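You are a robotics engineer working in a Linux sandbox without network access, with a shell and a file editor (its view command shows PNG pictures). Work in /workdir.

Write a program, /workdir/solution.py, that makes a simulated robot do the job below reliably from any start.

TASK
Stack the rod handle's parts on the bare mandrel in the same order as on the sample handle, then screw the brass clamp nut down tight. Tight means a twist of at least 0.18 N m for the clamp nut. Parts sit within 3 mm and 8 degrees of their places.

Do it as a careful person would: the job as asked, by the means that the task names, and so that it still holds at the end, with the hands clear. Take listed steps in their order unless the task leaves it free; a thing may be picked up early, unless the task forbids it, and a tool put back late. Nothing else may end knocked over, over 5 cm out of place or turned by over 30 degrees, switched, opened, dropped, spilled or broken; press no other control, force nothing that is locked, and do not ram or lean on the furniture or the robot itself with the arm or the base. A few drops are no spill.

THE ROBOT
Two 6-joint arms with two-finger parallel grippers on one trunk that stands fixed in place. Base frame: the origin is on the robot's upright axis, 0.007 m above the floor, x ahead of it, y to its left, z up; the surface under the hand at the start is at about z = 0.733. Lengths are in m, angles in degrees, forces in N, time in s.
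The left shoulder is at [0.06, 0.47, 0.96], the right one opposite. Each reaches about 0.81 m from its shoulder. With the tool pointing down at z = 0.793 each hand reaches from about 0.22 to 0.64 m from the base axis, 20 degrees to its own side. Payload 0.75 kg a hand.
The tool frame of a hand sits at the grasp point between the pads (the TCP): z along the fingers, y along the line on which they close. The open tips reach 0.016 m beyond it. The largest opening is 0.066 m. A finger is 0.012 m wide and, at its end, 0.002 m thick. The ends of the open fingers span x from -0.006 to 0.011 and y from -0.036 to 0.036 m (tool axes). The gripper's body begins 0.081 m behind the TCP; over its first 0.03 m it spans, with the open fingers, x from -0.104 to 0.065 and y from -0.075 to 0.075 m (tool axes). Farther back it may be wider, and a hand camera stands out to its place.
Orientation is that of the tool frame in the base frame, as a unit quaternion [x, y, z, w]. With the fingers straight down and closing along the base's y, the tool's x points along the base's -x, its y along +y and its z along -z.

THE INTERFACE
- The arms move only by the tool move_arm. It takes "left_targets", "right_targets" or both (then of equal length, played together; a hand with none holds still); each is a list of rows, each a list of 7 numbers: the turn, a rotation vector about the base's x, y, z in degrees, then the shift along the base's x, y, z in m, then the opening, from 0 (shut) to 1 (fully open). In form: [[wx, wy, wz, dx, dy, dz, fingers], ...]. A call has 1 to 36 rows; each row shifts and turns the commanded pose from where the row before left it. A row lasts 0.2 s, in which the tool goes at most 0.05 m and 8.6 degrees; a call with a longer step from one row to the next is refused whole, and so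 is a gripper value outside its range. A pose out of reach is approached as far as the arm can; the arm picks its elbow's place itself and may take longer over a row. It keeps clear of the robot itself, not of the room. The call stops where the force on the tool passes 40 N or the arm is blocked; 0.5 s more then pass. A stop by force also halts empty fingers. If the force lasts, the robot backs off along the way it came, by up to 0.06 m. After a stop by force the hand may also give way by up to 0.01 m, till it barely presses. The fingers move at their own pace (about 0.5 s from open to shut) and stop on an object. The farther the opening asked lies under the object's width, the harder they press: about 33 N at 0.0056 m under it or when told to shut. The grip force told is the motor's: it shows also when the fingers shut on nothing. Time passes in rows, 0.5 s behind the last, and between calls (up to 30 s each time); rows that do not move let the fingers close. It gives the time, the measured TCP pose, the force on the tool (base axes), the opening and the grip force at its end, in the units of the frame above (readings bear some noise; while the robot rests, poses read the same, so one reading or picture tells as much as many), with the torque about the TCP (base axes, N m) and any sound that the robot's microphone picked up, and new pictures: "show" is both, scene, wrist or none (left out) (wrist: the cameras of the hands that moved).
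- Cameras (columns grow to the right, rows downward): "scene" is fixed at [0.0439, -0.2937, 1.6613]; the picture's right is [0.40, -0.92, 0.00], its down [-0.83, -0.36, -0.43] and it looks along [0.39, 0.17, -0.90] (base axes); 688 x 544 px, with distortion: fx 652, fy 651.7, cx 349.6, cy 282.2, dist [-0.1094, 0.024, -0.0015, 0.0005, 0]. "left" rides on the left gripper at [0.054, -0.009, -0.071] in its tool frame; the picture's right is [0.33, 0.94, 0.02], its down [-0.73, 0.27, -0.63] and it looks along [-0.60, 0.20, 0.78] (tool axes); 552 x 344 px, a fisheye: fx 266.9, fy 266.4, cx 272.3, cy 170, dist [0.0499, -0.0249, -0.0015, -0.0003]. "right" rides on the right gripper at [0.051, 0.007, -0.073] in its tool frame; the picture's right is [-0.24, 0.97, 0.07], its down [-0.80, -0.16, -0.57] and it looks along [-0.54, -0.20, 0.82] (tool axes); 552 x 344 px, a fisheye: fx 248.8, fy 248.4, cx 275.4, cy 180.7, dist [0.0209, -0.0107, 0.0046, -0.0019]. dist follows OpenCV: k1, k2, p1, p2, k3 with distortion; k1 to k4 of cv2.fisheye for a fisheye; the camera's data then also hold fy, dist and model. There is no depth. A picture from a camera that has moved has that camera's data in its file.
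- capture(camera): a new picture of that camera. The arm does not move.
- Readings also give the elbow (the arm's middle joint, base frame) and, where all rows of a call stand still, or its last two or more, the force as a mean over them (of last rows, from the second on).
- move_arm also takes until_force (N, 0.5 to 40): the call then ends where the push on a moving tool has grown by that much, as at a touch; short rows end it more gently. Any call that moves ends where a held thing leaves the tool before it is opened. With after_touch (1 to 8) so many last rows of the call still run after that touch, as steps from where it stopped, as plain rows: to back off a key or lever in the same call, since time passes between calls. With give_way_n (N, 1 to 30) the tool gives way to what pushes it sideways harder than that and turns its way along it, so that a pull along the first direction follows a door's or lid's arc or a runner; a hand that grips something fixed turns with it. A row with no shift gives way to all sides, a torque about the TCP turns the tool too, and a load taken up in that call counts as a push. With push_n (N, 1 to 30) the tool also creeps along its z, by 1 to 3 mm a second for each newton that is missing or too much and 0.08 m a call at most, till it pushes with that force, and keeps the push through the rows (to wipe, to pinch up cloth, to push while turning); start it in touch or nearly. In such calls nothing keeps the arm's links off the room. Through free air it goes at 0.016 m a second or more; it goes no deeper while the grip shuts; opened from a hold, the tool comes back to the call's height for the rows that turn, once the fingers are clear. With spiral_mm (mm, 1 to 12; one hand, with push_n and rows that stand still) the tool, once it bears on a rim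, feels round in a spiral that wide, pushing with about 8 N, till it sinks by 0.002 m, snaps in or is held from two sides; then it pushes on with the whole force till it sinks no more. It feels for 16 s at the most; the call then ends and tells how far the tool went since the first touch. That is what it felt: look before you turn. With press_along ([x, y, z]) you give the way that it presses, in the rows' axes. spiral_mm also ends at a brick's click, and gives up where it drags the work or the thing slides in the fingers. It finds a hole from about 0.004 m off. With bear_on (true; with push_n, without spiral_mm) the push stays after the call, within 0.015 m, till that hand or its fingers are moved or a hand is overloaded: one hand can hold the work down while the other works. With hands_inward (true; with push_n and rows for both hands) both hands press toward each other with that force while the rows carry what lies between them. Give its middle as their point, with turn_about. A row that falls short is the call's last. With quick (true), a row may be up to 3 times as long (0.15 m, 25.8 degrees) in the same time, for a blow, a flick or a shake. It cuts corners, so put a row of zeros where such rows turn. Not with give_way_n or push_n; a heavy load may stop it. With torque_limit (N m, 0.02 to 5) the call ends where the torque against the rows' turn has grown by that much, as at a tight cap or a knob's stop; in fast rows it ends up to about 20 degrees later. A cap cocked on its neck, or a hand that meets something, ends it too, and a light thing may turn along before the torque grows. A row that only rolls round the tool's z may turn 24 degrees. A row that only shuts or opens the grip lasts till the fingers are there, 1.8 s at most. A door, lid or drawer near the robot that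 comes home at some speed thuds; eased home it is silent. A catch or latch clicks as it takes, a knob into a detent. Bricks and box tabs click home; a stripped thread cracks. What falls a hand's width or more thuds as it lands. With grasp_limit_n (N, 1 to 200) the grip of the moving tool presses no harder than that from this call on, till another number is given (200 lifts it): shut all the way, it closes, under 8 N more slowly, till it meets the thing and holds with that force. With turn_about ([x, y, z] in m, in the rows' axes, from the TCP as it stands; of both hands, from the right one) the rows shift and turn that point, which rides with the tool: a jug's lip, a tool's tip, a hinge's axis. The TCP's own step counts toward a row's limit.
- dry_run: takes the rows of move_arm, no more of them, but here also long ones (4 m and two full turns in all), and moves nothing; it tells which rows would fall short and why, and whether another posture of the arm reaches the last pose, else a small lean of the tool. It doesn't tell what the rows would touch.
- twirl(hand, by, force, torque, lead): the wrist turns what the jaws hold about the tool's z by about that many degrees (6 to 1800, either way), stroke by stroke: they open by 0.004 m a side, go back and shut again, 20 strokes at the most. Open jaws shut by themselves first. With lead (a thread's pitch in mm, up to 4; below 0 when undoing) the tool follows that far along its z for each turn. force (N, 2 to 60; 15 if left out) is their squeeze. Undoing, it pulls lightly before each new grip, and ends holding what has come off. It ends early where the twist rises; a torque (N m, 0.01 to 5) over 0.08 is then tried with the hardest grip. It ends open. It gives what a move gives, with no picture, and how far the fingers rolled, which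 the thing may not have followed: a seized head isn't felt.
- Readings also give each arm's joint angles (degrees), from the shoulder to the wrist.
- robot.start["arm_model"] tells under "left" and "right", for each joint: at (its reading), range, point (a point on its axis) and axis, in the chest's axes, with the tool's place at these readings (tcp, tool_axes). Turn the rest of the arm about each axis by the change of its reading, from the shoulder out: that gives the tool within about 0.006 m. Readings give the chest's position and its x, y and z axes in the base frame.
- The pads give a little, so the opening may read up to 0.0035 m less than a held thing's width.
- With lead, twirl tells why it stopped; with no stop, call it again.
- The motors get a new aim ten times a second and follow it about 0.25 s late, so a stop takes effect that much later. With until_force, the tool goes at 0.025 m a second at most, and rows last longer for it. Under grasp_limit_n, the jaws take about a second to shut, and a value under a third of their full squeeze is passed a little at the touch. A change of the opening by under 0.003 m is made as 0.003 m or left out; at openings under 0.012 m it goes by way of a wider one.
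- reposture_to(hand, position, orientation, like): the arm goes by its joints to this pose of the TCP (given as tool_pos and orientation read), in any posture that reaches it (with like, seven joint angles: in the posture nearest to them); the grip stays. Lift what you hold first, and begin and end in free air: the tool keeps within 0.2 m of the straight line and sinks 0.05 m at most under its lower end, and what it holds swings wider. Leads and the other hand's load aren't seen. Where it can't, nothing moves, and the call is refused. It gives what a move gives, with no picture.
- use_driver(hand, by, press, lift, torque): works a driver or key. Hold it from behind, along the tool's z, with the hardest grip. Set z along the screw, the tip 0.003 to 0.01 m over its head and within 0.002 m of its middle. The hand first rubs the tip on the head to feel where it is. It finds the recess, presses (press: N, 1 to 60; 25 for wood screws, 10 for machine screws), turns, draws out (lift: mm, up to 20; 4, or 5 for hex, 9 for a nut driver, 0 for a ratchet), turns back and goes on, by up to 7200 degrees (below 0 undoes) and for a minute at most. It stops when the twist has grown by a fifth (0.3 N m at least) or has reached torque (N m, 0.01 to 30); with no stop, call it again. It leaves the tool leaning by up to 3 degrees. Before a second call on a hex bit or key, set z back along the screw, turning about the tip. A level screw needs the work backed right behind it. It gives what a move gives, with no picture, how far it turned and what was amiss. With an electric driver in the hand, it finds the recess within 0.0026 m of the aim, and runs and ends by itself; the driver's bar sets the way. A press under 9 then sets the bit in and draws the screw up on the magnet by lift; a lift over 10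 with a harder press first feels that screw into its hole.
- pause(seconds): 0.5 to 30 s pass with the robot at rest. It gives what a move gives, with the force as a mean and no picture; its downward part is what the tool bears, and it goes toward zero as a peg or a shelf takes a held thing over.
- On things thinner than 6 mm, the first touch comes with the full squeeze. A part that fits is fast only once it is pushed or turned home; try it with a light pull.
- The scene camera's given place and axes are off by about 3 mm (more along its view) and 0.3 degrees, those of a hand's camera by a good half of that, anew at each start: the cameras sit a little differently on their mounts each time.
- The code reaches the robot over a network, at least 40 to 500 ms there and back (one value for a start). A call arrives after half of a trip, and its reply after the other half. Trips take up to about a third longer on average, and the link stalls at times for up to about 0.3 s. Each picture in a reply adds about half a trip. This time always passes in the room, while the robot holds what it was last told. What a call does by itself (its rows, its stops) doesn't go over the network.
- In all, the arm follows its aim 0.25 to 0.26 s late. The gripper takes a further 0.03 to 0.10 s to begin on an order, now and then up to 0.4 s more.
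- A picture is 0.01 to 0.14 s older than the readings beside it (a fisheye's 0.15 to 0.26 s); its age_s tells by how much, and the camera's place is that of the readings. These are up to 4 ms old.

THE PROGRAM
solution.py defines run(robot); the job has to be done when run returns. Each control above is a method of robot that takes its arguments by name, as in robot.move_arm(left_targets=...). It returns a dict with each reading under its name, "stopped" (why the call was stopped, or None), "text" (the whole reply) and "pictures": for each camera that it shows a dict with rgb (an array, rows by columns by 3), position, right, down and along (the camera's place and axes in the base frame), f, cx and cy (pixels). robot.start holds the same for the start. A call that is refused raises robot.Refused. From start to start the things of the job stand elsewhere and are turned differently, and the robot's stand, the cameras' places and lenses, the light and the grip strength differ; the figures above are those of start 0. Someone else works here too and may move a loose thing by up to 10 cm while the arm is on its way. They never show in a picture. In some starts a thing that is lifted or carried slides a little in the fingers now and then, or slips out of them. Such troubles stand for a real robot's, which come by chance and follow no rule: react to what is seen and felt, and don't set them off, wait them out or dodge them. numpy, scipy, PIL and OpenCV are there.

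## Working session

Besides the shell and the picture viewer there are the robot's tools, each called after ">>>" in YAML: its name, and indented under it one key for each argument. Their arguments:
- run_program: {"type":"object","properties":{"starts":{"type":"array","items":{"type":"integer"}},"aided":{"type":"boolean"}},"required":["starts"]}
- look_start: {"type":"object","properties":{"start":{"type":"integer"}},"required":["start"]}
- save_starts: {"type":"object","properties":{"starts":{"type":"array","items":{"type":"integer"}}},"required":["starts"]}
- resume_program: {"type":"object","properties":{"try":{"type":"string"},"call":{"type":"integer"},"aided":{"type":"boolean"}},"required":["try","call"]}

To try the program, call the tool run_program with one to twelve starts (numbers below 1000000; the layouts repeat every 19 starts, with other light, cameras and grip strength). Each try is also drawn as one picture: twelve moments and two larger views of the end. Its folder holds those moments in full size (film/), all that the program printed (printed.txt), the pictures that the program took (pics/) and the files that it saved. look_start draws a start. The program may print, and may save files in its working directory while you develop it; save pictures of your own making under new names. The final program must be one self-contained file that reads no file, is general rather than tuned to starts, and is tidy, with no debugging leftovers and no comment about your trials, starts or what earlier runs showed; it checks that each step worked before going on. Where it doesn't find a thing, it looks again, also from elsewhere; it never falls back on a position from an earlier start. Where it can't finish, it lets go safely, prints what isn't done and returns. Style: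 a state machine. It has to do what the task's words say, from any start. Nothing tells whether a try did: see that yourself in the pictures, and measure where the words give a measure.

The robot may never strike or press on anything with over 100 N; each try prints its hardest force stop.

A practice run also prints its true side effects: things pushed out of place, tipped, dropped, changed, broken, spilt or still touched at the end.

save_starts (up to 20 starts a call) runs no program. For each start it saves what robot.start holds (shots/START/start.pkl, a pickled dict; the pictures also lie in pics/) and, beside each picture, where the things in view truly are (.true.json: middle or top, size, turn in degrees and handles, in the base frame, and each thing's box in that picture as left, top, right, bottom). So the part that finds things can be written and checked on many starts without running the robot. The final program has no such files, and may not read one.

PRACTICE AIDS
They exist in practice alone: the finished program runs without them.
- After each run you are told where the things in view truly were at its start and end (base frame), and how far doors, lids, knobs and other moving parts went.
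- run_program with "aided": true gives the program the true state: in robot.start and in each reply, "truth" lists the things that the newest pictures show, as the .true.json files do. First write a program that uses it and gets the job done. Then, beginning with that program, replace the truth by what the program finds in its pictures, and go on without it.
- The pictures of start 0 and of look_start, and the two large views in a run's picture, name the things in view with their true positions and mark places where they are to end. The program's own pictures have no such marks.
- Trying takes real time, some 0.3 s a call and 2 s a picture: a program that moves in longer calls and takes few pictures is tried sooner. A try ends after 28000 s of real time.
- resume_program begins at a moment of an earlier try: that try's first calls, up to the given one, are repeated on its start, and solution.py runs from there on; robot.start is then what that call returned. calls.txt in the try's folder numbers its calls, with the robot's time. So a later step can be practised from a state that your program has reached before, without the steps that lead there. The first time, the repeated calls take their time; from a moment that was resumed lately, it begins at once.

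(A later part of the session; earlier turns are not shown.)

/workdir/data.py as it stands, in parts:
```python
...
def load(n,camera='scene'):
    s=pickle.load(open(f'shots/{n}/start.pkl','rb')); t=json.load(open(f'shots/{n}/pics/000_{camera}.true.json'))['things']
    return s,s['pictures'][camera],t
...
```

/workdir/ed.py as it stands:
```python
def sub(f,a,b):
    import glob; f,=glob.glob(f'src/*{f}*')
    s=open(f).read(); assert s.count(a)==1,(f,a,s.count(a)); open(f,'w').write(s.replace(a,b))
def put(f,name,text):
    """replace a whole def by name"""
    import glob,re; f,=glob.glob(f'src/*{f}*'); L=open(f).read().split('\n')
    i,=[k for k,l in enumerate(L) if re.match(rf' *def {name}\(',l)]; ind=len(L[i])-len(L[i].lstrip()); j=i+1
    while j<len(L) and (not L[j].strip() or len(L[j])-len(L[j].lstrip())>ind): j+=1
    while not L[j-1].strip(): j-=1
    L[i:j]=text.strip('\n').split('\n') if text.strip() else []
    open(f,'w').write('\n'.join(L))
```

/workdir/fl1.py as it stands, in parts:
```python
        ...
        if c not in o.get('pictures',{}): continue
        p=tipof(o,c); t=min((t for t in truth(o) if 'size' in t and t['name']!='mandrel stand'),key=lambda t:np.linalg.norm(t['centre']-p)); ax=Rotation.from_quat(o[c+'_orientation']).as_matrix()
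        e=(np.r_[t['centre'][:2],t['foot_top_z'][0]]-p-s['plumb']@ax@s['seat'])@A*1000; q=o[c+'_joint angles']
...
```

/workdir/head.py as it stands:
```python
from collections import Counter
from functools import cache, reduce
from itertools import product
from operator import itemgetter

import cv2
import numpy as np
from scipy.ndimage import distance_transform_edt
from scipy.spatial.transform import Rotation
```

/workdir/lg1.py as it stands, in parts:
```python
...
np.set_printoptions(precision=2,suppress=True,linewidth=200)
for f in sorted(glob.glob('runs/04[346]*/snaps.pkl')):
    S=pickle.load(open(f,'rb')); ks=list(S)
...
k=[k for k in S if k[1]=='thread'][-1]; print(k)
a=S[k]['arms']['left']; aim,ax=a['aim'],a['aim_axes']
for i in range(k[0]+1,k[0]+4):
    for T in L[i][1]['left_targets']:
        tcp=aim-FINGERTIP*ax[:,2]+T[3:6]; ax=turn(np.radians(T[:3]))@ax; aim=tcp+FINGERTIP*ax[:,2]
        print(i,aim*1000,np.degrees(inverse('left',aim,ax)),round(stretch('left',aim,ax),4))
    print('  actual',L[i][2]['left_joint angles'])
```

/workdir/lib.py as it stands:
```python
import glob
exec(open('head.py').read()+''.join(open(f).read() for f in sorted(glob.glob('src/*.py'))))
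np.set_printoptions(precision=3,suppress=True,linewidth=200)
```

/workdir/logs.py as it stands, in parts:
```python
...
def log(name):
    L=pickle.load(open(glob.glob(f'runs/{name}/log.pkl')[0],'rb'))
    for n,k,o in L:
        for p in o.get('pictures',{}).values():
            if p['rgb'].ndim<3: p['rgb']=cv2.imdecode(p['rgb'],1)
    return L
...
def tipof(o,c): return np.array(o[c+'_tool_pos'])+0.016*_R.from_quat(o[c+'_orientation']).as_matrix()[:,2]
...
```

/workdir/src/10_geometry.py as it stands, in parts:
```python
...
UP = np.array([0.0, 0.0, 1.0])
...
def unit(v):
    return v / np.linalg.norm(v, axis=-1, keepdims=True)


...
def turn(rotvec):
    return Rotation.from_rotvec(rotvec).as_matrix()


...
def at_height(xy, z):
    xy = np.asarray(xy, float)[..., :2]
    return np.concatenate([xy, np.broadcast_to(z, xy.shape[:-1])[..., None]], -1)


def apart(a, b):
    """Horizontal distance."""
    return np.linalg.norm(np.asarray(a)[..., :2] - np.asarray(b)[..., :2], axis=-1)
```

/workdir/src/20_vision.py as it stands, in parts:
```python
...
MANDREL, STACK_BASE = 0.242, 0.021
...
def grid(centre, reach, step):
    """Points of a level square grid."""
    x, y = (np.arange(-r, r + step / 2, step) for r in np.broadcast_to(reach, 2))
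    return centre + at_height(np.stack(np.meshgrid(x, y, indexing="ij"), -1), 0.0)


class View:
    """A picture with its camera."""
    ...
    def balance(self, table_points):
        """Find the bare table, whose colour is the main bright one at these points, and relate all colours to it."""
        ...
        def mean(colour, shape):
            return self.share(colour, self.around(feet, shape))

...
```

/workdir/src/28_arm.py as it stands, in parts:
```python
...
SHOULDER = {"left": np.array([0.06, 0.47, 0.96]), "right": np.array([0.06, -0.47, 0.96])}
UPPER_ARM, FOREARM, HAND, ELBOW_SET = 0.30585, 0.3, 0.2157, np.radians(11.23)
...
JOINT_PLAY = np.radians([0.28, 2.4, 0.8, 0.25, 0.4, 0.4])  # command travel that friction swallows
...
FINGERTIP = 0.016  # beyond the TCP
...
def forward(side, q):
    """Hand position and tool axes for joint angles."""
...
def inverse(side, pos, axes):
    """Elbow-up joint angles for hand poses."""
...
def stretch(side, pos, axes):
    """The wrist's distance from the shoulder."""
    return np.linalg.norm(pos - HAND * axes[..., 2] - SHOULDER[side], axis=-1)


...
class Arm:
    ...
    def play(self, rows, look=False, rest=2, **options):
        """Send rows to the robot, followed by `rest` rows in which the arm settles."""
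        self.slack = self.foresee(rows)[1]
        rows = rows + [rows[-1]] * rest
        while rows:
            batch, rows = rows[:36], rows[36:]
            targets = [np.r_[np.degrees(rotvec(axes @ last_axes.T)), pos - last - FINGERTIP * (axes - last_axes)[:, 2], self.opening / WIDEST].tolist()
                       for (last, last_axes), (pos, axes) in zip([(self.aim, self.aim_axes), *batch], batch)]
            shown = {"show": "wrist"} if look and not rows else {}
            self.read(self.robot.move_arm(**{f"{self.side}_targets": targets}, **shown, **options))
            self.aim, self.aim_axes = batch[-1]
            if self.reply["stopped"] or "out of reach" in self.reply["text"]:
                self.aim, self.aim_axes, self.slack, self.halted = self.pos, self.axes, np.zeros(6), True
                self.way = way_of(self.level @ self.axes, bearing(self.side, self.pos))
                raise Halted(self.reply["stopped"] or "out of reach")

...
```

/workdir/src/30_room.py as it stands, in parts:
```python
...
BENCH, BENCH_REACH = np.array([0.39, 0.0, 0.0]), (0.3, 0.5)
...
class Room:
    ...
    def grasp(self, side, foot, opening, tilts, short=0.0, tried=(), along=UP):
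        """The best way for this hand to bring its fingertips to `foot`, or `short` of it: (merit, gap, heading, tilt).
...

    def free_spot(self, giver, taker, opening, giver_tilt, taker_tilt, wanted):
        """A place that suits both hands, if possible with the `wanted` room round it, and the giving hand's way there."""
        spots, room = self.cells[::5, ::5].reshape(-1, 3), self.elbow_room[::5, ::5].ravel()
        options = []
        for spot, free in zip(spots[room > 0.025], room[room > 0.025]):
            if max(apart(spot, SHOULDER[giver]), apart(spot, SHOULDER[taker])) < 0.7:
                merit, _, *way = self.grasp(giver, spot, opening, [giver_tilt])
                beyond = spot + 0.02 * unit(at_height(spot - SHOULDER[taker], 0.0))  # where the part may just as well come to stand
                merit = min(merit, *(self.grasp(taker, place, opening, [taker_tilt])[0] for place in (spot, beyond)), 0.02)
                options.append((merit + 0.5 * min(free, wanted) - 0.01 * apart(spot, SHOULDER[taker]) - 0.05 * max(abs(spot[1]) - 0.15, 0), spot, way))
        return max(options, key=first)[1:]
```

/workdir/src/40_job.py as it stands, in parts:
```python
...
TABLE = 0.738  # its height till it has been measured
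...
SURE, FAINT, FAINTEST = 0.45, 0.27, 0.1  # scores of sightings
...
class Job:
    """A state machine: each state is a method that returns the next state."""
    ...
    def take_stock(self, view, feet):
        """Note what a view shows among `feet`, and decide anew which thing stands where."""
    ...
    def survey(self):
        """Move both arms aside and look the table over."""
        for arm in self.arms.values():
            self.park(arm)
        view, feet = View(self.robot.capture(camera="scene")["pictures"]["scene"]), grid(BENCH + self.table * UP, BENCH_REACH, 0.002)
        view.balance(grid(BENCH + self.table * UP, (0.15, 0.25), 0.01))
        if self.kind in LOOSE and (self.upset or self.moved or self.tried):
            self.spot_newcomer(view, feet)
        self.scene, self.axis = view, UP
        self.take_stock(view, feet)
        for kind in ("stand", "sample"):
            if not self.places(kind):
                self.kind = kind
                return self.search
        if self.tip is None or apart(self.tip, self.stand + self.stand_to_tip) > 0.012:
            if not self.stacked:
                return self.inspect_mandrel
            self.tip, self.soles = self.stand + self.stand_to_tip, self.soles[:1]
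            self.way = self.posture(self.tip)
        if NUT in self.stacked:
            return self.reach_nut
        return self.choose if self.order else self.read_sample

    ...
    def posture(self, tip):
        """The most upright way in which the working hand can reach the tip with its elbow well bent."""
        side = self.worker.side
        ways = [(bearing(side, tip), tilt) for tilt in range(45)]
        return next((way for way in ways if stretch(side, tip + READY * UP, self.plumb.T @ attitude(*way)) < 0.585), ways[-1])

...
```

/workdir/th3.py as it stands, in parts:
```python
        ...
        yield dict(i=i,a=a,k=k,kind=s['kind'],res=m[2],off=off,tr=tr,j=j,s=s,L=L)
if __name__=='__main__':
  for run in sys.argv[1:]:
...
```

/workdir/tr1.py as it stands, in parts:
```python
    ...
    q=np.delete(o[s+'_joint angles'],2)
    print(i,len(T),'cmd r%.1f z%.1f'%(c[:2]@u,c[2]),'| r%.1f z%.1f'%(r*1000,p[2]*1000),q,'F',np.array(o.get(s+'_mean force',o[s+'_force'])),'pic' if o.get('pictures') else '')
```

```bash
cd /workdir && cat > lg2.py <<'EOF'
import pickle,glob
from lib import *
from logs import tipof
np.set_printoptions(precision=1,suppress=True,linewidth=200)
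def qof(o,s): return np.radians(np.delete(o[s+'_joint angles'],2))*(np.array([-1,1,1,-1,1,-1]) if s=='left' else 1)
def aims(L,S):
    """believed aim after each call"""
    out={}; at={k[0]:v for k,v in S.items()}; cur={}
    for i,(n,k,o) in enumerate(L):
        for s in('left','right'):
            if s+'_targets' in k and s in cur:
                aim,ax=cur[s]; rows=[]
                for T in k[s+'_targets']:
                    tcp=aim-FINGERTIP*ax[:,2]+T[3:6]; ax=turn(np.radians(T[:3]))@ax; aim=tcp+FINGERTIP*ax[:,2]; rows.append((aim,ax))
                cur[s]=aim,ax; out[i]=(s,aim,ax,rows)
                if o['stopped'] or 'out of reach' in o['text']: del cur[s]; del out[i]
        if i in at:
            for s,a in at[i]['arms'].items(): cur[s]=a['aim'],a['aim_axes']
    return out
if __name__=='__main__':
  for f in sorted(glob.glob('runs/03[4-9]*/snaps.pkl')+glob.glob('runs/04*/snaps.pkl')):
    S=pickle.load(open(f,'rb')); L=pickle.load(open(f.replace('snaps','log'),'rb')); A=aims(L,S); ks=sorted(S,key=first); R=[]
    for k,k2 in zip(ks,ks[1:]+[(len(L),)]):
        if k[1]!='thread': continue
        for i in range(k[0]+1,k2[0]-1):
            if i in A and i+1 in A and L[i][2].get('pictures') and len(A[i][3])>6:
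                s,aim,ax,_=A[i]; o=L[i][2]; q=qof(o,s); p,a=forward(s,q)
                z=tipof(o,s)[2]; z2=tipof(L[i+1][2],s)[2]
                R.append([(stretch(s,p,a)-stretch(s,aim,ax))*1000,stretch(s,aim,ax)*1000,np.degrees(inverse(s,aim,ax)-q)[2],(z2-S[k]['tip'][2])*1000,np.linalg.norm(p-tipof(o,s))*1000])
    if R: R=np.array(R); print(f[5:-10],s,len(R),'dstretch,stretch,elbowlag,readyz,fk',np.median(R,0),R.std(0)[[0,3]],'parts',sum(k[1]=='release' for k in ks))
EOF
python lg2.py
```

```text
034_start11 left 37 dstretch,stretch,elbowlag,readyz,fk [  3.  590.6   2.6  12.9   0.4] [1.3 4.2] parts 11
034_start12 left 29 dstretch,stretch,elbowlag,readyz,fk [  2.8 573.7   1.8   7.5   0.5] [1.3 2.8] parts 11
034_start13 left 9 dstretch,stretch,elbowlag,readyz,fk [  1.7 526.1   0.6  10.3   0.5] [0.9 1. ] parts 7
034_start15 right 15 dstretch,stretch,elbowlag,readyz,fk [  2.8 562.9   1.5  15.9   0.5] [0.8 1.9] parts 11
034_start16 left 10 dstretch,stretch,elbowlag,readyz,fk [  2.  578.5   1.3  20.    0.4] [1.1 5.8] parts 8
034_start17 right 17 dstretch,stretch,elbowlag,readyz,fk [  0.2 591.1   0.2  13.2   0.6] [0.9 2.3] parts 11
034_start3 left 17 dstretch,stretch,elbowlag,readyz,fk [  4.1 531.6   1.6  14.1   0.5] [1.4 1.6] parts 11
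034_start4 left 21 dstretch,stretch,elbowlag,readyz,fk [  0.8 487.6   0.3  13.2   0.3] [0.6 1.9] parts 11
034_start6 left 25 dstretch,stretch,elbowlag,readyz,fk [  2.1 566.5   1.1  10.3   0.4] [0.7 1.9] parts 11
034_start8 left 44 dstretch,stretch,elbowlag,readyz,fk [  0.9 569.9   0.5  13.    0.4] [1.6 2.4] parts 11
034_start9 left 24 dstretch,stretch,elbowlag,readyz,fk [  3.4 484.9   1.1  14.1   0.4] [0.7 1.3] parts 11
035_start13 left 13 dstretch,stretch,elbowlag,readyz,fk [  2.7 521.1   1.   10.6   0.3] [0.9 1.4] parts 11
035_start17 right 56 dstretch,stretch,elbowlag,readyz,fk [  2.6 589.    2.2  15.8   0.5] [1.1 2.9] parts 11
035_start18 left 13 dstretch,stretch,elbowlag,readyz,fk [  7.1 558.3   3.6  14.1   0.3] [1.3 2.2] parts 11
035_start23 left 34 dstretch,stretch,elbowlag,readyz,fk [ -0.5 486.2  -0.2  13.4   0.4] [1.4 3.1] parts 12
035_start27 left 25 dstretch,stretch,elbowlag,readyz,fk [  2.9 575.5   1.9  14.1   0.4] [1.3 2.2] parts 11
036_start14 left 49 dstretch,stretch,elbowlag,readyz,fk [  2.6 553.3   1.3   7.    0.4] [1.4 2.4] parts 11
036_start19 right 81 dstretch,stretch,elbowlag,readyz,fk [  4.5 589.9   3.5   7.6   0.5] [2.6 6.1] parts 10
036_start20 right 40 dstretch,stretch,elbowlag,readyz,fk [ -0.3 590.4  -0.3  19.2   0.4] [1.7 4.3] parts 10
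036_start21 left 35 dstretch,stretch,elbowlag,readyz,fk [  5.  560.3   2.3  15.3   0.4] [1.2 2.2] parts 12
036_start24 left 17 dstretch,stretch,elbowlag,readyz,fk [  4.5 589.7   3.4  13.7   0.3] [1.8 5.5] parts 11
036_start26 right 25 dstretch,stretch,elbowlag,readyz,fk [  2.4 591.5   2.   14.3   0.5] [0.8 4.3] parts 11
036_start29 right 25 dstretch,stretch,elbowlag,readyz,fk [  2.7 450.3   0.8  22.3   0.4] [1.3 2.4] parts 11
036_start33 left 18 dstretch,stretch,elbowlag,readyz,fk [  5.6 552.3   2.6  12.5   0.5] [0.9 1. ] parts 11
038_start37 left 10 dstretch,stretch,elbowlag,readyz,fk [  0.6 564.9   0.3  15.3   0.5] [1.  1.6] parts 2
038_start38 right 4 dstretch,stretch,elbowlag,readyz,fk [  2.4 583.8   1.8  17.7   0.5] [0.9 2.9] parts 2
040_start37 left 4 dstretch,stretch,elbowlag,readyz,fk [  1.9 558.7   0.9  13.8   0.4] [1.2 1.1] parts 3
042_start19 right 4 dstretch,stretch,elbowlag,readyz,fk [ -0.9 581.5  -0.6   8.6   0.6] [0.4 0.5] parts 1
043_start44 left 13 dstretch,stretch,elbowlag,readyz,fk [ -0.8 561.8  -0.4  10.1   0.4] [1.8 1.7] parts 11
043_start47 left 11 dstretch,stretch,elbowlag,readyz,fk [  0.3 493.    0.1  15.1   0.4] [0.8 1.1] parts 7
043_start49 left 45 dstretch,stretch,elbowlag,readyz,fk [  1.3 574.9   0.8   5.7   0.4] [1.2 6.1] parts 10
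043_start50 left 27 dstretch,stretch,elbowlag,readyz,fk [  4.5 573.2   3.1  13.8   0.4] [0.9 2.4] parts 11
043_start53 right 13 dstretch,stretch,elbowlag,readyz,fk [  4.3 558.    2.1  12.5   0.6] [1.3 1.7] parts 11
043_start54 left 24 dstretch,stretch,elbowlag,readyz,fk [  4.2 586.7   3.4   8.3   0.4] [1.3 5.8] parts 11
043_start55 right 34 dstretch,stretch,elbowlag,readyz,fk [  2.1 591.9   2.   10.3   0.6] [0.7 2.9] parts 11
044_start41 left 20 dstretch,stretch,elbowlag,readyz,fk [  6.4 541.8   2.8  18.    0.4] [14.5  2.8] parts 6
044_start47 left 17 dstretch,stretch,elbowlag,readyz,fk [  0.3 488.8   0.1  14.9   0.3] [0.9 1.6] parts 11
044_start49 left 14 dstretch,stretch,elbowlag,readyz,fk [  1.3 588.5   1.   15.6   0.5] [1.  3.4] parts 11
044_start58 right 14 dstretch,stretch,elbowlag,readyz,fk [ -0.1 590.5  -0.   15.5   0.5] [1.5 3.5] parts 11
044_start59 left 19 dstretch,stretch,elbowlag,readyz,fk [  3.9 553.5   1.8  13.1   0.5] [1.  1.9] parts 11
044_start61 left 25 dstretch,stretch,elbowlag,readyz,fk [  0.4 488.9   0.1  13.9   0.4] [1.2 2.5] parts 11
046_start100 left 11 dstretch,stretch,elbowlag,readyz,fk [  4.2 596.    4.9   0.4   0.5] [1.  5.9] parts 1
```

```bash
cd /workdir && export OMP_NUM_THREADS=1 && cat > lg3.py <<'EOF'
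from lg2 import *
from scipy.optimize import least_squares
import sys
def data(f):
    S=pickle.load(open(f,'rb')); L=pickle.load(open(f.replace('snaps','log'),'rb')); A=aims(L,S); ks=sorted(S,key=first)
    s=S[ks[-1]]['worker']; end=min([k[0] for k in ks if k[1]=='reach_nut']+[i for i,(n,k,o) in enumerate(L) if s+'_targets' in k and (o['stopped'] or 'out of reach' in o['text'])]+[len(L)])
    P,X,idx,Q,I=[],[],[],[],[]
    for i in range(1,end):
        if i in A and A[i][0]==s:
            P+=[r[0] for r in A[i][3]]; X+=[r[1] for r in A[i][3]]
            T=np.array(L[i][1][s+'_targets']); z=tipof(L[i][2],s)
            tip=S[max([k for k in ks if k[0]<i],key=first)]['tip']
            free=z[2]>0.755 and (tip is None or apart(z,tip)>0.03 or z[2]>tip[2]+0.006)
            if len(T)>=4 and abs(T[-2:,:6]).max()<1e-9 and free: idx.append(len(P)-1); Q.append(qof(L[i][2],s)); I.append(i)
    return s,np.array(P),np.array(X),np.array(idx),np.array(Q),I
def lags(s,P,X,idx,Q,d,play=JOINT_PLAY):
    C=inverse(s,P+d,X); sl=np.zeros(6); SL=[sl]
    for c in np.diff(C,axis=0): sl=np.clip(sl+c,-play/2,play/2); SL.append(sl)
    return np.degrees(C[idx]-Q-np.array(SL)[idx])
if __name__=='__main__':
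  for f in sorted(glob.glob('runs/03[4-6]*/snaps.pkl')+glob.glob('runs/04[346]*/snaps.pkl')):
    s,P,X,idx,Q,I=data(f)
    if len(idx)<20: continue
    g2=np.sin(Q[:,1]+Q[:,2]); g1=np.sin(Q[:,1]+ELBOW_SET)+0.6*g2
    def res(p,use=1):
        l=lags(s,P,X,idx,Q,p[:3]*1e-3*use)
        return np.r_[l[:,0]/0.15,(l[:,1]-p[3]*g1)/0.5,(l[:,2]-p[4]*g2)/0.3]
    r=least_squares(res,np.zeros(5),loss='soft_l1',diff_step=None); r0=least_squares(res,np.zeros(5),loss='soft_l1',args=(0,))
    e=r.fun.reshape(3,-1).std(1)*[0.15,0.5,0.3]; e0=r0.fun.reshape(3,-1).std(1)*[0.15,0.5,0.3]
    print(f[5:-10],s[0],len(idx),'d',r.x[:3],'sag',r.x[3:],'res',np.round(e,2).tolist(),'| no d',r0.x[3:],np.round(e0,2).tolist(),flush=True)
EOF
python lg3.py
```

```text
034_start11 l 154 d [0.4 4.4 9.4] sag [-1.7  0.7] res [0.23, 0.76, 1.52] | no d [-1.4  1.8] [0.21, 1.22, 2.32]
034_start12 l 104 d [0.2 4.2 7.2] sag [-1.6  0.9] res [0.21, 0.47, 0.74] | no d [-0.9  0.9] [0.22, 0.64, 0.99]
034_start13 l 80 d [0.8 2.2 5.4] sag [-1.1 -0.3] res [0.23, 0.35, 0.54] | no d [-0.8  0.3] [0.24, 0.57, 1.08]
034_start15 r 78 d [-0.3 -1.2  6. ] sag [-1.4  0.1] res [0.17, 0.28, 0.36] | no d [-1.1  0.8] [0.17, 0.52, 0.6]
034_start16 l 56 d [0.1 1.6 7. ] sag [-1.2 -0.4] res [0.16, 0.34, 0.65] | no d [-0.9  0.6] [0.16, 0.67, 0.9]
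034_start17 r 77 d [ 0.8  0.6 -1.5] sag [-0.7 -0.1] res [0.18, 0.43, 0.87] | no d [-1.   0.1] [0.19, 0.41, 0.87]
034_start3 l 85 d [-0.4  2.4  8. ] sag [-1.4  0.4] res [0.26, 0.44, 0.61] | no d [-0.8  0.9] [0.28, 0.62, 0.91]
034_start4 l 96 d [0.7 0.9 2.9] sag [-0.9 -0.6] res [0.29, 0.28, 0.41] | no d [-0.7 -0.2] [0.29, 0.31, 0.44]
034_start6 l 102 d [-0.1 -1.3  3.1] sag [-0.9 -0.3] res [0.14, 0.33, 0.47] | no d [-1.1  0.6] [0.14, 0.39, 0.52]
034_start8 l 141 d [-3.6  0.1  7.4] sag [-0.9 -0.8] res [0.17, 0.51, 0.82] | no d [-0.5 -0.4] [0.17, 0.57, 0.89]
034_start9 l 118 d [0.5 2.  9.8] sag [-1.2 -0.9] res [0.16, 0.32, 0.46] | no d [-0.7  0.3] [0.18, 0.61, 1.07]
035_start13 l 30 d [ 0.9 -0.8  3.2] sag [-0.8 -0.5] res [0.12, 0.29, 0.42] | no d [-1.   0.4] [0.12, 0.32, 0.5]
035_start14 l 22 d [1.  0.4 4.5] sag [-0.8 -0.3] res [0.3, 0.71, 1.16] | no d [-1.   0.7] [0.3, 0.83, 1.39]
035_start17 r 186 d [ 2.7 -0.3  0.8] sag [-1.1  0.4] res [0.23, 0.56, 0.91] | no d [-1.6  1.6] [0.24, 0.6, 0.96]
035_start18 l 75 d [ 1.5 -1.1  9.4] sag [-1.5 -0.1] res [0.2, 0.55, 0.83] | no d [-1.6  2.2] [0.2, 0.86, 1.2]
035_start23 l 140 d [-3.4  0.4  5.8] sag [-1.  -0.8] res [0.18, 0.41, 0.57] | no d [-0.3 -0.7] [0.18, 0.43, 0.68]
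035_start27 l 100 d [0.8 2.2 6.7] sag [-1.4 -0.1] res [0.19, 0.4, 0.7] | no d [-1.2  0.7] [0.18, 0.57, 0.92]
036_start14 l 151 d [1.8 5.4 7.5] sag [-1.6  0.3] res [0.29, 0.42, 0.65] | no d [-0.9  0.5] [0.27, 0.65, 1.0]
036_start19 r 115 d [1.2 1.2 2.9] sag [-0.7 -0.4] res [0.25, 0.38, 0.67] | no d [-1.2  1.4] [0.25, 0.66, 0.98]
036_start20 r 121 d [-1.4 -3.5  3.7] sag [-1.7  0.7] res [0.19, 0.51, 1.05] | no d [-1.  -0.4] [0.19, 0.54, 1.09]
036_start21 l 125 d [ 2.3 -1.4 10. ] sag [-0.5 -1.4] res [0.2, 0.33, 0.57] | no d [-1.   1.5] [0.21, 0.78, 0.98]
036_start24 l 76 d [-1.   2.7 11.2] sag [-1.4  0.3] res [0.16, 0.88, 1.65] | no d [-1.   1.5] [0.17, 1.32, 2.41]
036_start26 r 95 d [ 0.6 -0.   5.2] sag [-0.9 -0.7] res [0.14, 0.4, 0.71] | no d [-1.2  1. ] [0.14, 0.74, 1.22]
036_start29 r 94 d [-0.1 -0.8  7. ] sag [-1.1 -0.8] res [0.19, 0.37, 0.47] | no d [-0.7  0.1] [0.19, 0.4, 0.62]
036_start33 l 81 d [ 2.5 -0.3  6.9] sag [-1.1 -0.3] res [0.24, 0.36, 0.52] | no d [-1.4  1.7] [0.25, 0.59, 0.77]
043_start41 l 30 d [1.8 0.3 9.9] sag [-1.2 -0.5] res [0.31, 0.5, 0.64] | no d [-1.   1.4] [0.31, 1.25, 2.1]
043_start44 l 76 d [-2.2 -2.1  0.4] sag [-0.7 -0.1] res [0.29, 0.54, 0.89] | no d [-0.6 -0.3] [0.25, 0.55, 0.94]
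043_start47 l 110 d [1.7 4.9 7.8] sag [-1.2 -0.8] res [0.22, 0.39, 0.57] | no d [-0.8  0. ] [0.26, 0.79, 1.48]
043_start49 l 224 d [-0.7  1.2  3.4] sag [-1.3 -0. ] res [0.14, 0.45, 0.83] | no d [-0.9 -0.3] [0.14, 0.49, 0.91]
043_start50 l 113 d [2.7 0.4 5.8] sag [-1.1  0. ] res [0.25, 0.53, 0.8] | no d [-1.5  2. ] [0.25, 0.78, 1.26]
043_start53 r 77 d [ 1.8 -0.   7.6] sag [-1.3 -0.4] res [0.17, 0.44, 0.63] | no d [-1.3  1.3] [0.17, 0.69, 0.99]
043_start54 l 111 d [-2.5  2.1 10. ] sag [-2.2  1.1] res [0.22, 0.62, 0.9] | no d [-1.6  1.9] [0.22, 0.95, 1.42]
043_start55 r 116 d [-0.6  0.1  4.6] sag [-1.2 -0.1] res [0.17, 0.33, 0.59] | no d [-1.3  1.1] [0.17, 0.52, 0.9]
044_start41 l 21 d [ 3.4 -2.7  6.3] sag [-0.6 -0.8] res [0.11, 0.22, 0.34] | no d [-1.3  1.7] [0.13, 0.58, 0.58]
044_start47 l 104 d [-0.5  1.7  3.2] sag [-1.1 -0.3] res [0.21, 0.28, 0.37] | no d [-0.7 -0.3] [0.23, 0.31, 0.55]
044_start49 l 82 d [-0.1  1.9  5.2] sag [-1.  -0.5] res [0.12, 0.36, 0.67] | no d [-0.8  0. ] [0.13, 0.58, 0.97]
044_start58 r 71 d [-0.2 -2.3  3.4] sag [-1.2 -0.3] res [0.16, 0.43, 0.94] | no d [-0.8 -0.6] [0.15, 0.47, 0.97]
044_start59 l 96 d [ 2.3  0.8 11.2] sag [-0.8 -1.3] res [0.25, 0.32, 0.54] | no d [-0.7  1. ] [0.24, 0.83, 1.0]
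044_start61 l 94 d [0.6 1.  1.1] sag [-0.5 -0.4] res [0.27, 0.43, 0.59] | no d [-0.3 -0.4] [0.27, 0.44, 0.6]
046_start100 l 35 d [ 0.7 -0.7  7.3] sag [-1.2 -0.3] res [0.17, 0.57, 0.94] | no d [-1.9  2.6] [0.16, 1.19, 2.16]
```

```bash
cd /workdir && export OMP_NUM_THREADS=1 && cat > lg4.py <<'EOF'
from lg3 import *
import os
D={}
for f in sorted(glob.glob('runs/03[4-6]*/snaps.pkl')+glob.glob('runs/04[346]*/snaps.pkl')):
    S=pickle.load(open(f,'rb')); L=pickle.load(open(f.replace('snaps','log'),'rb')); A=aims(L,S); ks=sorted(S,key=first)
    s=S[ks[-1]]['worker']; end=min([k[0] for k in ks if k[1]=='reach_nut']+[i for i,(n,k,o) in enumerate(L) if s+'_targets' in k and (o['stopped'] or 'out of reach' in o['text'])]+[len(L)])
    C=[]
    for i in range(1,end):
        if i in A and A[i][0]==s:
            T=np.array(L[i][1][s+'_targets']); key=max([k for k in ks if k[0]<i],key=lambda k:(k[0],list(S).index(k)))
            C.append(dict(i=i,P=np.array([r[0] for r in A[i][3]]),X=np.array([r[1] for r in A[i][3]]),rest=int((abs(T[::-1,:6]).max(1)>1e-9).argmax()) if abs(T[:,:6]).max()>1e-9 else len(T),q=qof(L[i][2],s),pos=tipof(L[i][2],s),state=key[1],tip=S[key]['tip'],table=S[key]['table'],pic=bool(L[i][2].get('pictures')),F=np.array(L[i][2].get(s+'_mean force',L[i][2][s+'_force']))))
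    if len(C)>80: D[f[5:-10]]=dict(s=s,C=C,q0=qof(L[0][2],s),p0=tipof(L[0][2],s),o0=L[0][2][s+'_orientation'],F0=L[0][2][s+'_force'])
pickle.dump(D,open('lagdata.pkl','wb')); print(len(D))
EOF
python lg4.py; cat > lg5.py <<'EOF'
from lib import *
import pickle
from scipy.optimize import least_squares
np.set_printoptions(precision=1,suppress=True,linewidth=200)
D=pickle.load(open('lagdata.pkl','rb'))
def sim(R,d,play=JOINT_PLAY):
    s=R['s']; P=np.concatenate([c['P'] for c in R['C']]); X=np.concatenate([c['X'] for c in R['C']]); idx=np.cumsum([len(c['P']) for c in R['C']])-1
    C=inverse(s,P+d,X); sl=np.zeros(6); SL=[sl]; h=play/2
    for c in np.diff(C,axis=0): sl=np.minimum(np.maximum(sl+c,-h),h); SL.append(sl)
    return C[idx],np.array(SL)[idx]
def free(c): return c['pos'][2]>c['table']+0.018 and (c['tip'] is None or apart(c['pos'],c['tip'])>0.03 or c['pos'][2]>c['tip'][2]+0.005)
def sag(Q):
    g2=np.sin(Q[...,1]+Q[...,2]); g1=np.sin(Q[...,1]+ELBOW_SET)+0.6*g2
    return np.radians(np.stack([0*g1,-1.15*g1,-0.25*g2],-1))
def fit(R,upto=10**9):
    Q=np.array([c['q'] for c in R['C']]); ok=np.array([free(c) and c['rest']>=2 and len(c['P'])>=4 and c['i']<upto for c in R['C']])
    def res(p):
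        C,SL=sim(R,p*1e-3); l=np.degrees((C-SL-Q)[:,:3]-sag(Q))[ok]/[0.2,0.45,0.6]
        return np.r_[l.ravel(),(p-[0,0,6])/[2,2,3]]
    return least_squares(res,[0,0,6.],loss='soft_l1').x
def errs(R,d,play=JOINT_PLAY):
    s=R['s']; C,SL=sim(R,np.array(d)*1e-3,play); E=[]
    for j,(a,b) in enumerate(zip(R['C'],R['C'][1:])):
        if a['state']=='thread' and a['pic'] and len(a['P'])>6 and b['state']=='thread':
            q=a['q']+C[j+1]-C[j]-SL[j+1]+SL[j]; e=b['pos']-(a['pos']+forward(s,q)[0]-forward(s,a['q'])[0]); u=unit(at_height(a['pos']-SHOULDER[s],0.))
            E.append([e@u,e@np.cross(UP,u),e[2]])
    return np.array(E)*1000
if __name__=='__main__':
  T=[]
  for n,R in D.items():
    d=fit(R); d2=fit(R,14); R['d']=d; row=[]
    for dd in([0,0,0],[0,0,6],d2,d):
        E=errs(R,dd); row.append(np.sqrt((E**2).mean(0))[[0,2]] if len(E) else [np.nan]*2)
    ax=Rotation.from_quat(R['o0']).as_matrix()[:,2]; u=unit(at_height(R['p0']-SHOULDER[R['s']],0.))
    T.append(row); print(n,d,d2,'lean %.1f'%(ax@u*1000),*row,flush=True)
  print(np.nanmean(T,0)); pickle.dump(D,open('lagdata.pkl','wb'))
EOF
python lg5.py 2>&1 | grep -v Warn
```

```text
38
034_start11 [1.7 3.1 8.8] [0.5 1.2 5. ] lean -11.3 [1.7 3.4] [1.1 2.7] [1.2 2.8] [1.1 2.7]
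034_start12 [1.3 2.7 7.7] [-0.1  0.2  6.2] lean -12.8 [1.4 2.3] [1.2 2.3] [1.2 2.3] [1.1 2.4]
034_start13 [0.6 2.2 5.6] [ 0.  -0.1  3.6] lean -12.6 [0.7 1.1] [0.5 1.1] [0.5 1.1] [0.5 1.1]
034_start15 [ 0.4 -0.1  5.4] [ 0.8 -0.7  5.7] lean -13.2 [1.1 1.5] [0.8 1.5] [0.8 1.5] [0.8 1.5]
034_start16 [-0.   1.6  6.8] [0.6 0.5 4.9] lean -12.8 [1.8 5.3] [1.3 5.1] [1.4 5.2] [1.3 5.2]
034_start17 [-0.3 -0.6  1.8] [-1.1 -1.3  4.3] lean -8.7 [1.3 2.3] [1.2 1.8] [1.  1.7] [1.1 1.9]
034_start3 [0.5 1.1 8.3] [ 1.9 -1.   6.6] lean -12.8 [1.5 1.5] [1.1 1.5] [1.1 1.5] [1.1 1.5]
034_start4 [-0.   1.8  3.1] [-0.6  0.5  2.9] lean -10.0 [0.6 1.1] [0.8 1.2] [0.7 1.2] [0.7 1.2]
034_start6 [-0.7 -0.9  4.1] [-1.1 -0.9  3.5] lean -11.5 [0.8 1.4] [0.7 1.4] [0.6 1.4] [0.6 1.4]
034_start8 [-4.3  1.   7.4] [-0.6  1.4  4.9] lean -12.8 [0.8 1.7] [0.6 1.7] [0.6 1.7] [0.6 1.7]
034_start9 [0.3 2.3 7.3] [0.5 1.4 5.2] lean -11.7 [1.1 1. ] [0.8 0.9] [0.8 1. ] [0.8 1. ]
035_start13 [0.1 0.1 4.2] [-0.   0.1  3.8] lean -12.6 [0.8 1.7] [0.5 1.7] [0.5 1.7] [0.5 1.7]
035_start17 [ 2.7 -0.3  2.2] [-0.8 -1.2  4.8] lean -8.7 [1.4 2.8] [0.9 2.6] [1.  2.4] [0.9 2.6]
035_start18 [ 2.2 -2.1  7.9] [ 1.4 -0.5  4.6] lean -14.4 [1.7 2. ] [1.4 2. ] [1.4 2. ] [1.4 2. ]
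035_start23 [-4.1  1.2  4.3] [-0.3 -0.1  4.1] lean -10.9 [1.  1.5] [0.9 1.5] [0.9 1.5] [0.9 1.4]
035_start27 [1.3 1.6 5.6] [0.2 0.6 3.8] lean -10.0 [1.2 2. ] [1. 2.] [1. 2.] [1. 2.]
036_start14 [2.9 3.8 6.5] [0.1 0.5 5.9] lean -13.4 [1.5 1.4] [1.3 1.5] [1.3 1.5] [1.3 1.5]
036_start19 [ 0.  -0.2  6. ] [ 0.9 -0.   5.4] lean -10.0 [1.4 2.9] [0.9 2.7] [0.9 2.7] [0.9 2.7]
036_start20 [ 0.5 -1.8  1.1] [ 0.2 -1.3  2.8] lean -10.0 [0.9 4.1] [1.1 4.5] [1.  4.2] [1.  4.1]
036_start21 [ 0.8  1.1 10.8] [ 1.4 -0.2  8. ] lean -17.2 [1.5 1.5] [1.  1.3] [0.8 1.3] [0.8 1.3]
036_start24 [-0.1  1.8 10.3] [0.1 1.  7. ] lean -14.4 [3.3 5. ] [2.2 2.3] [2.2 2.3] [1.8 2.8]
036_start26 [-0.1 -0.7  5.9] [0.5 0.  5.9] lean -14.1 [1.8 4.5] [1.4 3.6] [1.4 3.6] [1.3 3.6]
036_start29 [-0.6 -1.5  5.1] [ 0.3 -0.5  3.1] lean -12.5 [1.6 1.1] [1.5 1.1] [1.5 1.1] [1.5 1.1]
036_start33 [ 2.3 -0.1  7.1] [0.6 0.4 5. ] lean -11.6 [1.3 1. ] [0.8 1. ] [0.9 1. ] [0.8 1. ]
043_start41 [2.  0.2 8.8] [ 1.7 -0.6  7.2] lean -14.4 [nan, nan] [nan, nan] [nan, nan] [nan, nan]
043_start44 [-3.4 -1.4  3.2] [0.1 0.2 4.6] lean -11.3 [1.2 2. ] [1.3 1.9] [1.3 1.9] [1.3 1.9]
043_start47 [1.8 4.9 6.3] [0.7 2.7 3.1] lean -10.0 [0.8 1.1] [0.7 1.1] [0.7 1.1] [0.8 1.1]
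043_start49 [-0.4  0.8  3. ] [-0.2  2.9  5.1] lean -12.8 [0.9 2.7] [1.  2.7] [0.9 2.7] [0.8 2.7]
043_start50 [2.5 0.5 6.9] [1.1 0.9 8. ] lean -12.8 [1.3 2.5] [0.9 2.3] [0.9 2.4] [0.9 2.4]
043_start53 [2.  0.4 6.1] [ 1.7 -0.7  5.7] lean -11.5 [1.  1.6] [0.7 1.7] [0.7 1.7] [0.7 1.7]
043_start54 [ 0.3 -1.4  5.6] [1.1 0.7 5.6] lean -12.8 [1.5 6.2] [0.9 5.5] [0.9 5.5] [0.9 5.2]
043_start55 [-0.5  0.3  4.6] [ 0.1 -1.1  5. ] lean -7.0 [1.4 3.5] [0.6 2. ] [0.6 2.1] [0.6 2.1]
044_start47 [-0.6  1.8  3.3] [0.5 2.6 2.9] lean -10.0 [0.8 1.1] [1.  1.2] [0.8 1.1] [0.9 1.1]
044_start49 [-0.5  2.3  5.9] [0.2 2.  4.4] lean -12.8 [1.1 2.8] [0.8 2.8] [0.9 2.8] [0.8 2.8]
044_start58 [-0.3 -2.3  3.5] [ 0.7 -0.4  3.5] lean -11.7 [0.8 3.4] [0.7 2.8] [0.7 2.8] [0.6 3. ]
044_start59 [ 1.2  2.3 10.5] [0.5 0.2 7.1] lean -15.2 [1.9 1.7] [1.4 1.8] [1.3 1.8] [1.2 1.8]
044_start61 [-1.1  2.9  4.5] [-0.7  1.2  5.3] lean -13.3 [1.1 1. ] [1. 1.] [1. 1.] [1.  1.1]
046_start100 [ 0.9 -0.8  7.1] [1.6 0.9 6. ] lean -12.8 [3.3 9.6] [1.8 6.3] [1.7 5.8] [1.3 4.4]
[[1.3 2.5]
 [1.  2.2]
 [1.  2.2]
 [1.  2.2]]
```

```bash
cd /workdir && cat > gs9.py <<'EOF'
import glob,re,sys,numpy as np
from collections import Counter
G=[];pat=sys.argv[1:] or ['03[4-6]','04[346]']
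for f in sorted(sum((glob.glob(f'runs/{p}*/notes.txt') for p in pat),[])):
    cur=[];tries=[];n=0;ask=0
    for l in open(f):
        m=re.match(r'\d+\s+off \[(.*?)\]',l)
        if m: cur.append([float(x) for x in m[1].split()][:2])
        elif not re.match(r'\d+\s+touch',l) and cur: G.append((f[5:-10],cur)); cur=[]
        if re.match(r'\d+\s+STOPPED',l): n+=1
        if re.match(r'\d+\s+IN',l): tries.append(n+1); n=0
        ask+='askew' in l
    print(f[5:-10],''.join(str(len(c)) for r,c in G if r==f[5:-10]),tries,'askew',ask)
print(Counter(len(c) for _,c in G))
for r,c in G:
    if len(c)>=4: print(r,c)
print('first',np.mean([c[0] for _,c in G],0),np.std([c[0] for _,c in G],0),'later',np.mean([x for _,c in G for x in c[1:]],0),np.std([x for _,c in G for x in c[1:]],0))
EOF
python gs9.py
```

```text
034_start11 1111111131111111 [7, 6, 6, 4, 3, 2, 2, 2, 2, 2, 1] askew 0
034_start12 2311211111112111111 [4, 1, 2, 10, 3, 1, 1, 4, 1, 1, 1] askew 0
034_start13 31211111111111 [2, 1, 1, 2, 1, 1, 1] askew 0
034_start14  [] askew 0
034_start15 111111112111111 [2, 1, 1, 1, 1, 2, 1, 1, 2, 2, 1] askew 0
034_start16 111311111111111 [2, 1, 1, 1, 1, 1, 1, 1] askew 0
034_start17 1111112111111 [2, 2, 1, 1, 1, 1, 1, 3, 1, 3, 1] askew 1
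034_start3 3211111112211112212 [3, 1, 3, 1, 3, 1, 1, 1, 1, 1, 1] askew 0
034_start4 1211111111111111111 [2, 3, 1, 1, 1, 1, 4, 1, 2, 5, 1] askew 0
034_start6 1111111111111111111 [7, 3, 1, 1, 3, 2, 1, 2, 3, 1, 1] askew 0
034_start8 121111111112111311 [6, 3, 5, 5, 2, 4, 5, 1, 2, 10, 1] askew 0
034_start9 11111111311112111211 [2, 2, 1, 1, 2, 1, 1, 1, 1, 10, 2] askew 0
035_start13 22111115111211112212 [2, 1, 1, 1, 1, 1, 1, 1, 1, 2] askew 0
035_start14  [] askew 0
035_start17 212122212211411122 [13, 1, 1, 3, 22, 2, 2, 1, 2, 8] askew 4
035_start18 321122111211112211 [2, 1, 2, 1, 1, 1, 1, 1, 1, 1] askew 0
035_start23 1131211112211111112111 [3, 1, 1, 2, 7, 13, 1, 1, 1, 1, 2] askew 0
035_start27 131111112212214111 [9, 1, 2, 6, 1, 1, 1, 1, 1, 1] askew 0
036_start14 25222212111111222211 [4, 1, 1, 1, 4, 1, 12, 4, 1, 10] askew 0
036_start19 22221222221111112211 [12, 1, 1, 2, 5, 1, 1, 1, 3, 4] askew 0
036_start20 222122222211 [5, 1, 2, 3, 3, 6, 7, 2, 1, 1] askew 0
036_start21 111111221111211122221212121 [2, 1, 1, 6, 2, 1, 5, 1, 1, 1, 13] askew 2
036_start24 212211313112221151 [2, 1, 1, 1, 1, 1, 2, 1, 1, 5] askew 1
036_start26 123111531111 [2, 9, 2, 1, 2, 1, 1, 1, 1, 1] askew 1
036_start29 1111111135121122131 [4, 5, 3, 2, 1, 1, 3, 1, 1, 1] askew 0
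036_start33 121151111112211121 [2, 1, 3, 1, 1, 3, 1, 3, 1, 1] askew 0
043_start41 2 [] askew 0
043_start44 2211111111112111 [2, 2, 1, 1, 1, 1, 1, 1, 1, 1] askew 0
043_start47 111511211111 [2, 4, 1, 1, 1, 1, 1] askew 0
043_start49 121112122111111111121152111122 [2, 1, 1, 1, 1, 3, 2, 1, 31, 2] askew 0
043_start50 1112112222121221112122 [10, 1, 1, 5, 1, 1, 1, 1, 2, 3] askew 3
043_start53 111111111211111 [3, 1, 1, 1, 1, 1, 1, 1, 1, 1] askew 0
043_start54 12211111111211212112 [6, 3, 1, 3, 1, 1, 1, 4, 1, 2] askew 0
043_start55 22151112212111 [14, 2, 1, 1, 1, 1, 1, 2, 1, 1] askew 0
044_start41 12221211211 [4, 8, 4, 1, 1, 1] askew 0
044_start47 1211112121211111211 [2, 1, 1, 2, 1, 4, 1, 1, 2, 1] askew 0
044_start49 1112111122112212 [2, 1, 1, 1, 1, 2, 1, 1, 1, 2] askew 0
044_start58 121111121221 [2, 1, 2, 1, 2, 1, 1, 1, 1, 1] askew 0
044_start59 1111112121111112121122355 [3, 1, 1, 3, 1, 2, 1, 3, 3, 1] askew 0
044_start61 222152211112125111 [6, 3, 5, 1, 2, 1, 1, 2, 1, 2] askew 0
046_start100 521 [3, 8] askew 1
Counter({1: 460, 2: 170, 3: 17, 5: 14, 4: 2})
035_start13 [[-2.9, -3.6], [-2.8, 4.0], [-3.1, 3.7], [-2.8, 3.2], [-1.1, 3.7]]
035_start17 [[-4.8, -1.4], [2.9, 0.8], [-3.6, -0.2], [0.1, -1.6]]
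035_start27 [[2.9, 1.9], [3.4, 0.5], [-2.9, 1.3], [-0.0, 0.6]]
036_start14 [[4.2, 2.9], [-0.3, -4.5], [-2.3, 7.8], [5.9, -6.3], [-4.5, 5.8]]
036_start24 [[2.7, -0.5], [3.1, -0.7], [-5.9, 0.9], [7.1, 0.4], [-5.8, -1.6]]
036_start26 [[-4.5, -0.7], [-4.0, 1.0], [-3.0, 1.1], [3.6, -1.8], [-1.7, -1.3]]
036_start29 [[-3.5, 1.2], [2.5, -0.6], [-6.2, 0.9], [3.9, 1.5], [-5.6, -1.7]]
036_start33 [[4.0, 1.9], [2.7, 1.4], [-5.3, -2.0], [5.5, 1.8], [-5.3, -0.1]]
043_start47 [[2.9, -2.9], [-0.1, -5.2], [-3.4, 7.3], [3.2, -7.0], [-4.4, 5.0]]
043_start49 [[2.8, -1.9], [-3.7, -4.3], [6.9, 3.4], [-6.9, -2.6], [7.0, 3.2]]
043_start55 [[3.2, 0.9], [4.0, -1.4], [-5.5, 3.7], [4.9, -2.4], [-1.0, 2.2]]
044_start59 [[-5.7, 1.4], [3.1, 0.8], [-5.1, -0.8], [5.7, -0.0], [-6.2, -1.6]]
044_start59 [[-2.7, 0.2], [1.0, -4.7], [-1.5, 6.9], [-0.2, -7.2], [0.4, 4.2]]
044_start61 [[-0.1, 5.7], [1.0, -4.1], [-0.3, 4.0], [2.0, -5.6], [-4.1, 10.1]]
044_start61 [[-2.9, -0.4], [3.5, 2.1], [-8.8, -3.8], [6.4, 3.2], [-7.2, -2.4]]
046_start100 [[6.1, 2.0], [4.0, 1.9], [-4.0, -0.9], [7.6, -0.7], [-10.0, -0.5]]
first [-0.08491704 -0.06953243] [2.65666559 1.87975824] later [-0.28721805 -0.02481203] [2.62503601 2.39092602]
```

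```bash
cd /workdir && export OMP_NUM_THREADS=1 && cat > e68.py <<'EOF'
from ed import *
put('room','free_spot','''    def free_spot(self, giver, taker, opening, giver_tilt, taker_tilt, wanted=0.05):
        """The place that suits both hands best, if possible with the `wanted` room round it: (merit, place, the giver's way)."""
        spots, room = self.cells[::5, ::5].reshape(-1, 3), self.elbow_room[::5, ::5].ravel()
        options = []
        for spot, free in zip(spots[room > 0.025], room[room > 0.025]):
            if max(apart(spot, SHOULDER[giver]), apart(spot, SHOULDER[taker])) < 0.7:
                merit, _, *way = self.grasp(giver, spot, opening, [giver_tilt])
                beyond = spot + 0.02 * unit(at_height(spot - SHOULDER[taker], 0.0))  # where the part may just as well come to stand
                taking = min(self.grasp(taker, place, opening, [taker_tilt])[0] for place in (spot, beyond))
                merit = min(merit, max(taking, -0.2 * apart(spot, SHOULDER[taker])), 0.02) + min(merit, 0)
                options.append((merit + 0.5 * min(free, wanted) - 0.01 * apart(spot, SHOULDER[taker]) - 0.05 * max(abs(spot[1]) - 0.15, 0), spot, way))
        return max(options, key=first)
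''')
EOF
python e68.py; tail -15 src/30_room.py | head -3; cat > fs1.py <<'EOF'
from lib import *
import json,time,sys
np.set_printoptions(precision=3,suppress=True)
def note(*a,**k): pass
import lib; lib.note=note
def picture(f): return {**json.load(open(f[:-4]+'.json')),'rgb':np.ascontiguousarray(cv2.imread(f)[...,::-1])}
def job_at(f,stacked=()):
    j=Job.__new__(Job); j.table,j.scale,j.order,j.stacked,j.kind,j.sightings,j.misses,j.things,j.sure,j.tried=TABLE,0.955,[],list(stacked),'stand',[],[],[],SURE,[]
    j.sample=j.stand=j.tip=None
    view,feet=View(picture(f)),grid(BENCH+j.table*UP,BENCH_REACH,0.002); view.balance(grid(BENCH+j.table*UP,(0.15,0.25),0.01)); j.scene=view; j.take_stock(view,feet)
    side=min(SHOULDER,key=lambda s:apart(SHOULDER[s],j.stand)); j.worker=type('A',(),{'side':side}); j.plumb=np.eye(3); j.way=j.posture(j.stand+MANDREL*j.scale*UP)
    return j
if __name__=='__main__':
  for f,st in [('runs/045_start100/pics/155_scene.png',['butt ring','blue ring'])]+[(f,()) for f in sorted(glob.glob('runs/045_*/pics/004_scene.png')+glob.glob('runs/03[46]_*/pics/004_scene.png'))]:
    try: j=job_at(f,st)
    except Exception as e: print(f,e); continue
    w=j.worker.side; g='left' if w=='right' else 'right'; t=time.time()
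    print(f[5:17],w[0],j.way[1],[round(float(j.room.free_spot(g,w,0.043,t_,j.way[1])[0]),3) for t_ in(-20,-10,0,10,20,30)],'own',[round(float(j.room.free_spot(w,w,0.043,t_,j.way[1])[0]),3) for t_ in(-30,30)],round((time.time()-t)/8,1),flush=True)
EOF
timeout 560 python fs1.py
```

```text
        best = merit.argmax()
        return merit[best], gap[best], *ways[best]

045_start100 l 3 [-0.11, -0.11, -0.112, -0.11, 0.011, 0.027] own [0.03, 0.035] 0.4
034_start11/ l 5 [0.007, 0.007, 0.007, 0.007, 0.002, -0.017] own [0.019, 0.027] 0.1
034_start12/ l 0 [0.02, 0.017, 0.022, 0.022, 0.023, 0.023] own [0.016, 0.023] 0.5
034_start13/ l 0 [0.018, 0.025, 0.029, 0.026, 0.023, 0.017] own [0.013, 0.016] 0.6
034_start14/ l 0 [0.032, 0.037, 0.037, 0.037, 0.035, 0.029] own [0.024, 0.022] 0.3
034_start15/ r 0 [0.01, 0.003, 0.01, 0.01, 0.01, 0.01] own [0.034, 0.034] 0.9
034_start16/ l 1 [-0.006, -0.109, -0.109, -0.109, 0.011, 0.009] own [0.012, 0.016] 0.2
034_start17/ r 7 [0.032, 0.036, 0.036, 0.036, 0.036, 0.035] own [0.035, 0.036] 0.7
034_start3/p l 0 [0.014, 0.019, 0.024, 0.019, 0.014, 0.006] own [0.014, 0.014] 0.4
034_start4/p l 0 [0.007, 0.007, 0.007, 0.007, 0.007, 0.003] own [0.03, 0.024] 0.4
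034_start6/p l 0 [-0.016, -0.108, -0.108, -0.108, -0.001, 0.009] own [0.006, 0.016] 0.2
034_start8/p l 0 [0.014, 0.017, 0.025, 0.022, 0.018, 0.015] own [0.012, 0.02] 0.3
034_start9/p l 0 [0.025, 0.025, 0.025, 0.025, 0.025, 0.025] own [0.023, 0.025] 0.3
036_start14/ l 0 [0.032, 0.037, 0.037, 0.037, 0.035, 0.029] own [0.024, 0.022] 0.3
036_start19/ r 7 [0.017, 0.016, 0.009, 0.02, 0.023, 0.024] own [0.033, 0.033] 0.7
036_start20/ r 21 [0.018, 0.018, 0.018, 0.018, 0.018, 0.018] own [0.033, 0.033] 0.6
036_start21/ l 0 [-0.003, -0.063, -0.102, 0.009, 0.012, 0.016] own [0.03, 0.03] 0.3
036_start24/ l 3 [-0.11, -0.11, -0.11, -0.11, -0.11, 0.009] own [0.02, 0.028] 0.3
036_start26/ r 12 [-0.019, -0.116, -0.116, -0.116, -0.0, 0.013] own [0.036, 0.037] 0.7
036_start29/ r 0 [0.02, 0.021, 0.023, 0.023, 0.023, 0.023] own [0.037, 0.037] 1.0
036_start33/ l 0 [0.022, 0.036, 0.038, 0.031, 0.027, 0.024] own [0.016, 0.023] 0.4
045_start100 l 3 [-0.11, -0.11, -0.112, -0.11, -0.11, 0.006] own [0.023, 0.026] 0.3
045_start101 l 0 [-0.101, -0.101, -0.101, -0.101, -0.101, 0.012] own [0.01, 0.02] 0.2
045_start102 r 12 [-0.011, 0.006, 0.007, 0.007, 0.007, 0.005] own [0.034, 0.038] 0.7
045_start103 l 0 [0.022, 0.027, 0.033, 0.03, 0.025, 0.015] own [0.012, 0.016] 0.3
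045_start104 l 0 [0.024, 0.024, 0.025, 0.025, 0.024, 0.024] own [0.024, 0.024] 0.3
045_start105 r 0 [0.029, 0.03, 0.03, 0.03, 0.03, 0.03] own [0.038, 0.038] 1.1
045_start106 l 4 [-0.111, -0.107, -0.107, -0.107, -0.107, -0.11] own [-0.135, -0.109] 0.1
045_start107 l 0 [0.022, 0.018, 0.022, 0.024, 0.028, 0.028] own [0.023, 0.026] 0.4
045_start108 l 0 [0.03, 0.033, 0.034, 0.037, 0.031, 0.025] own [0.022, 0.025] 0.6
045_start109 l 0 [0.036, 0.037, 0.037, 0.037, 0.037, 0.035] own [0.032, 0.031] 0.4
```

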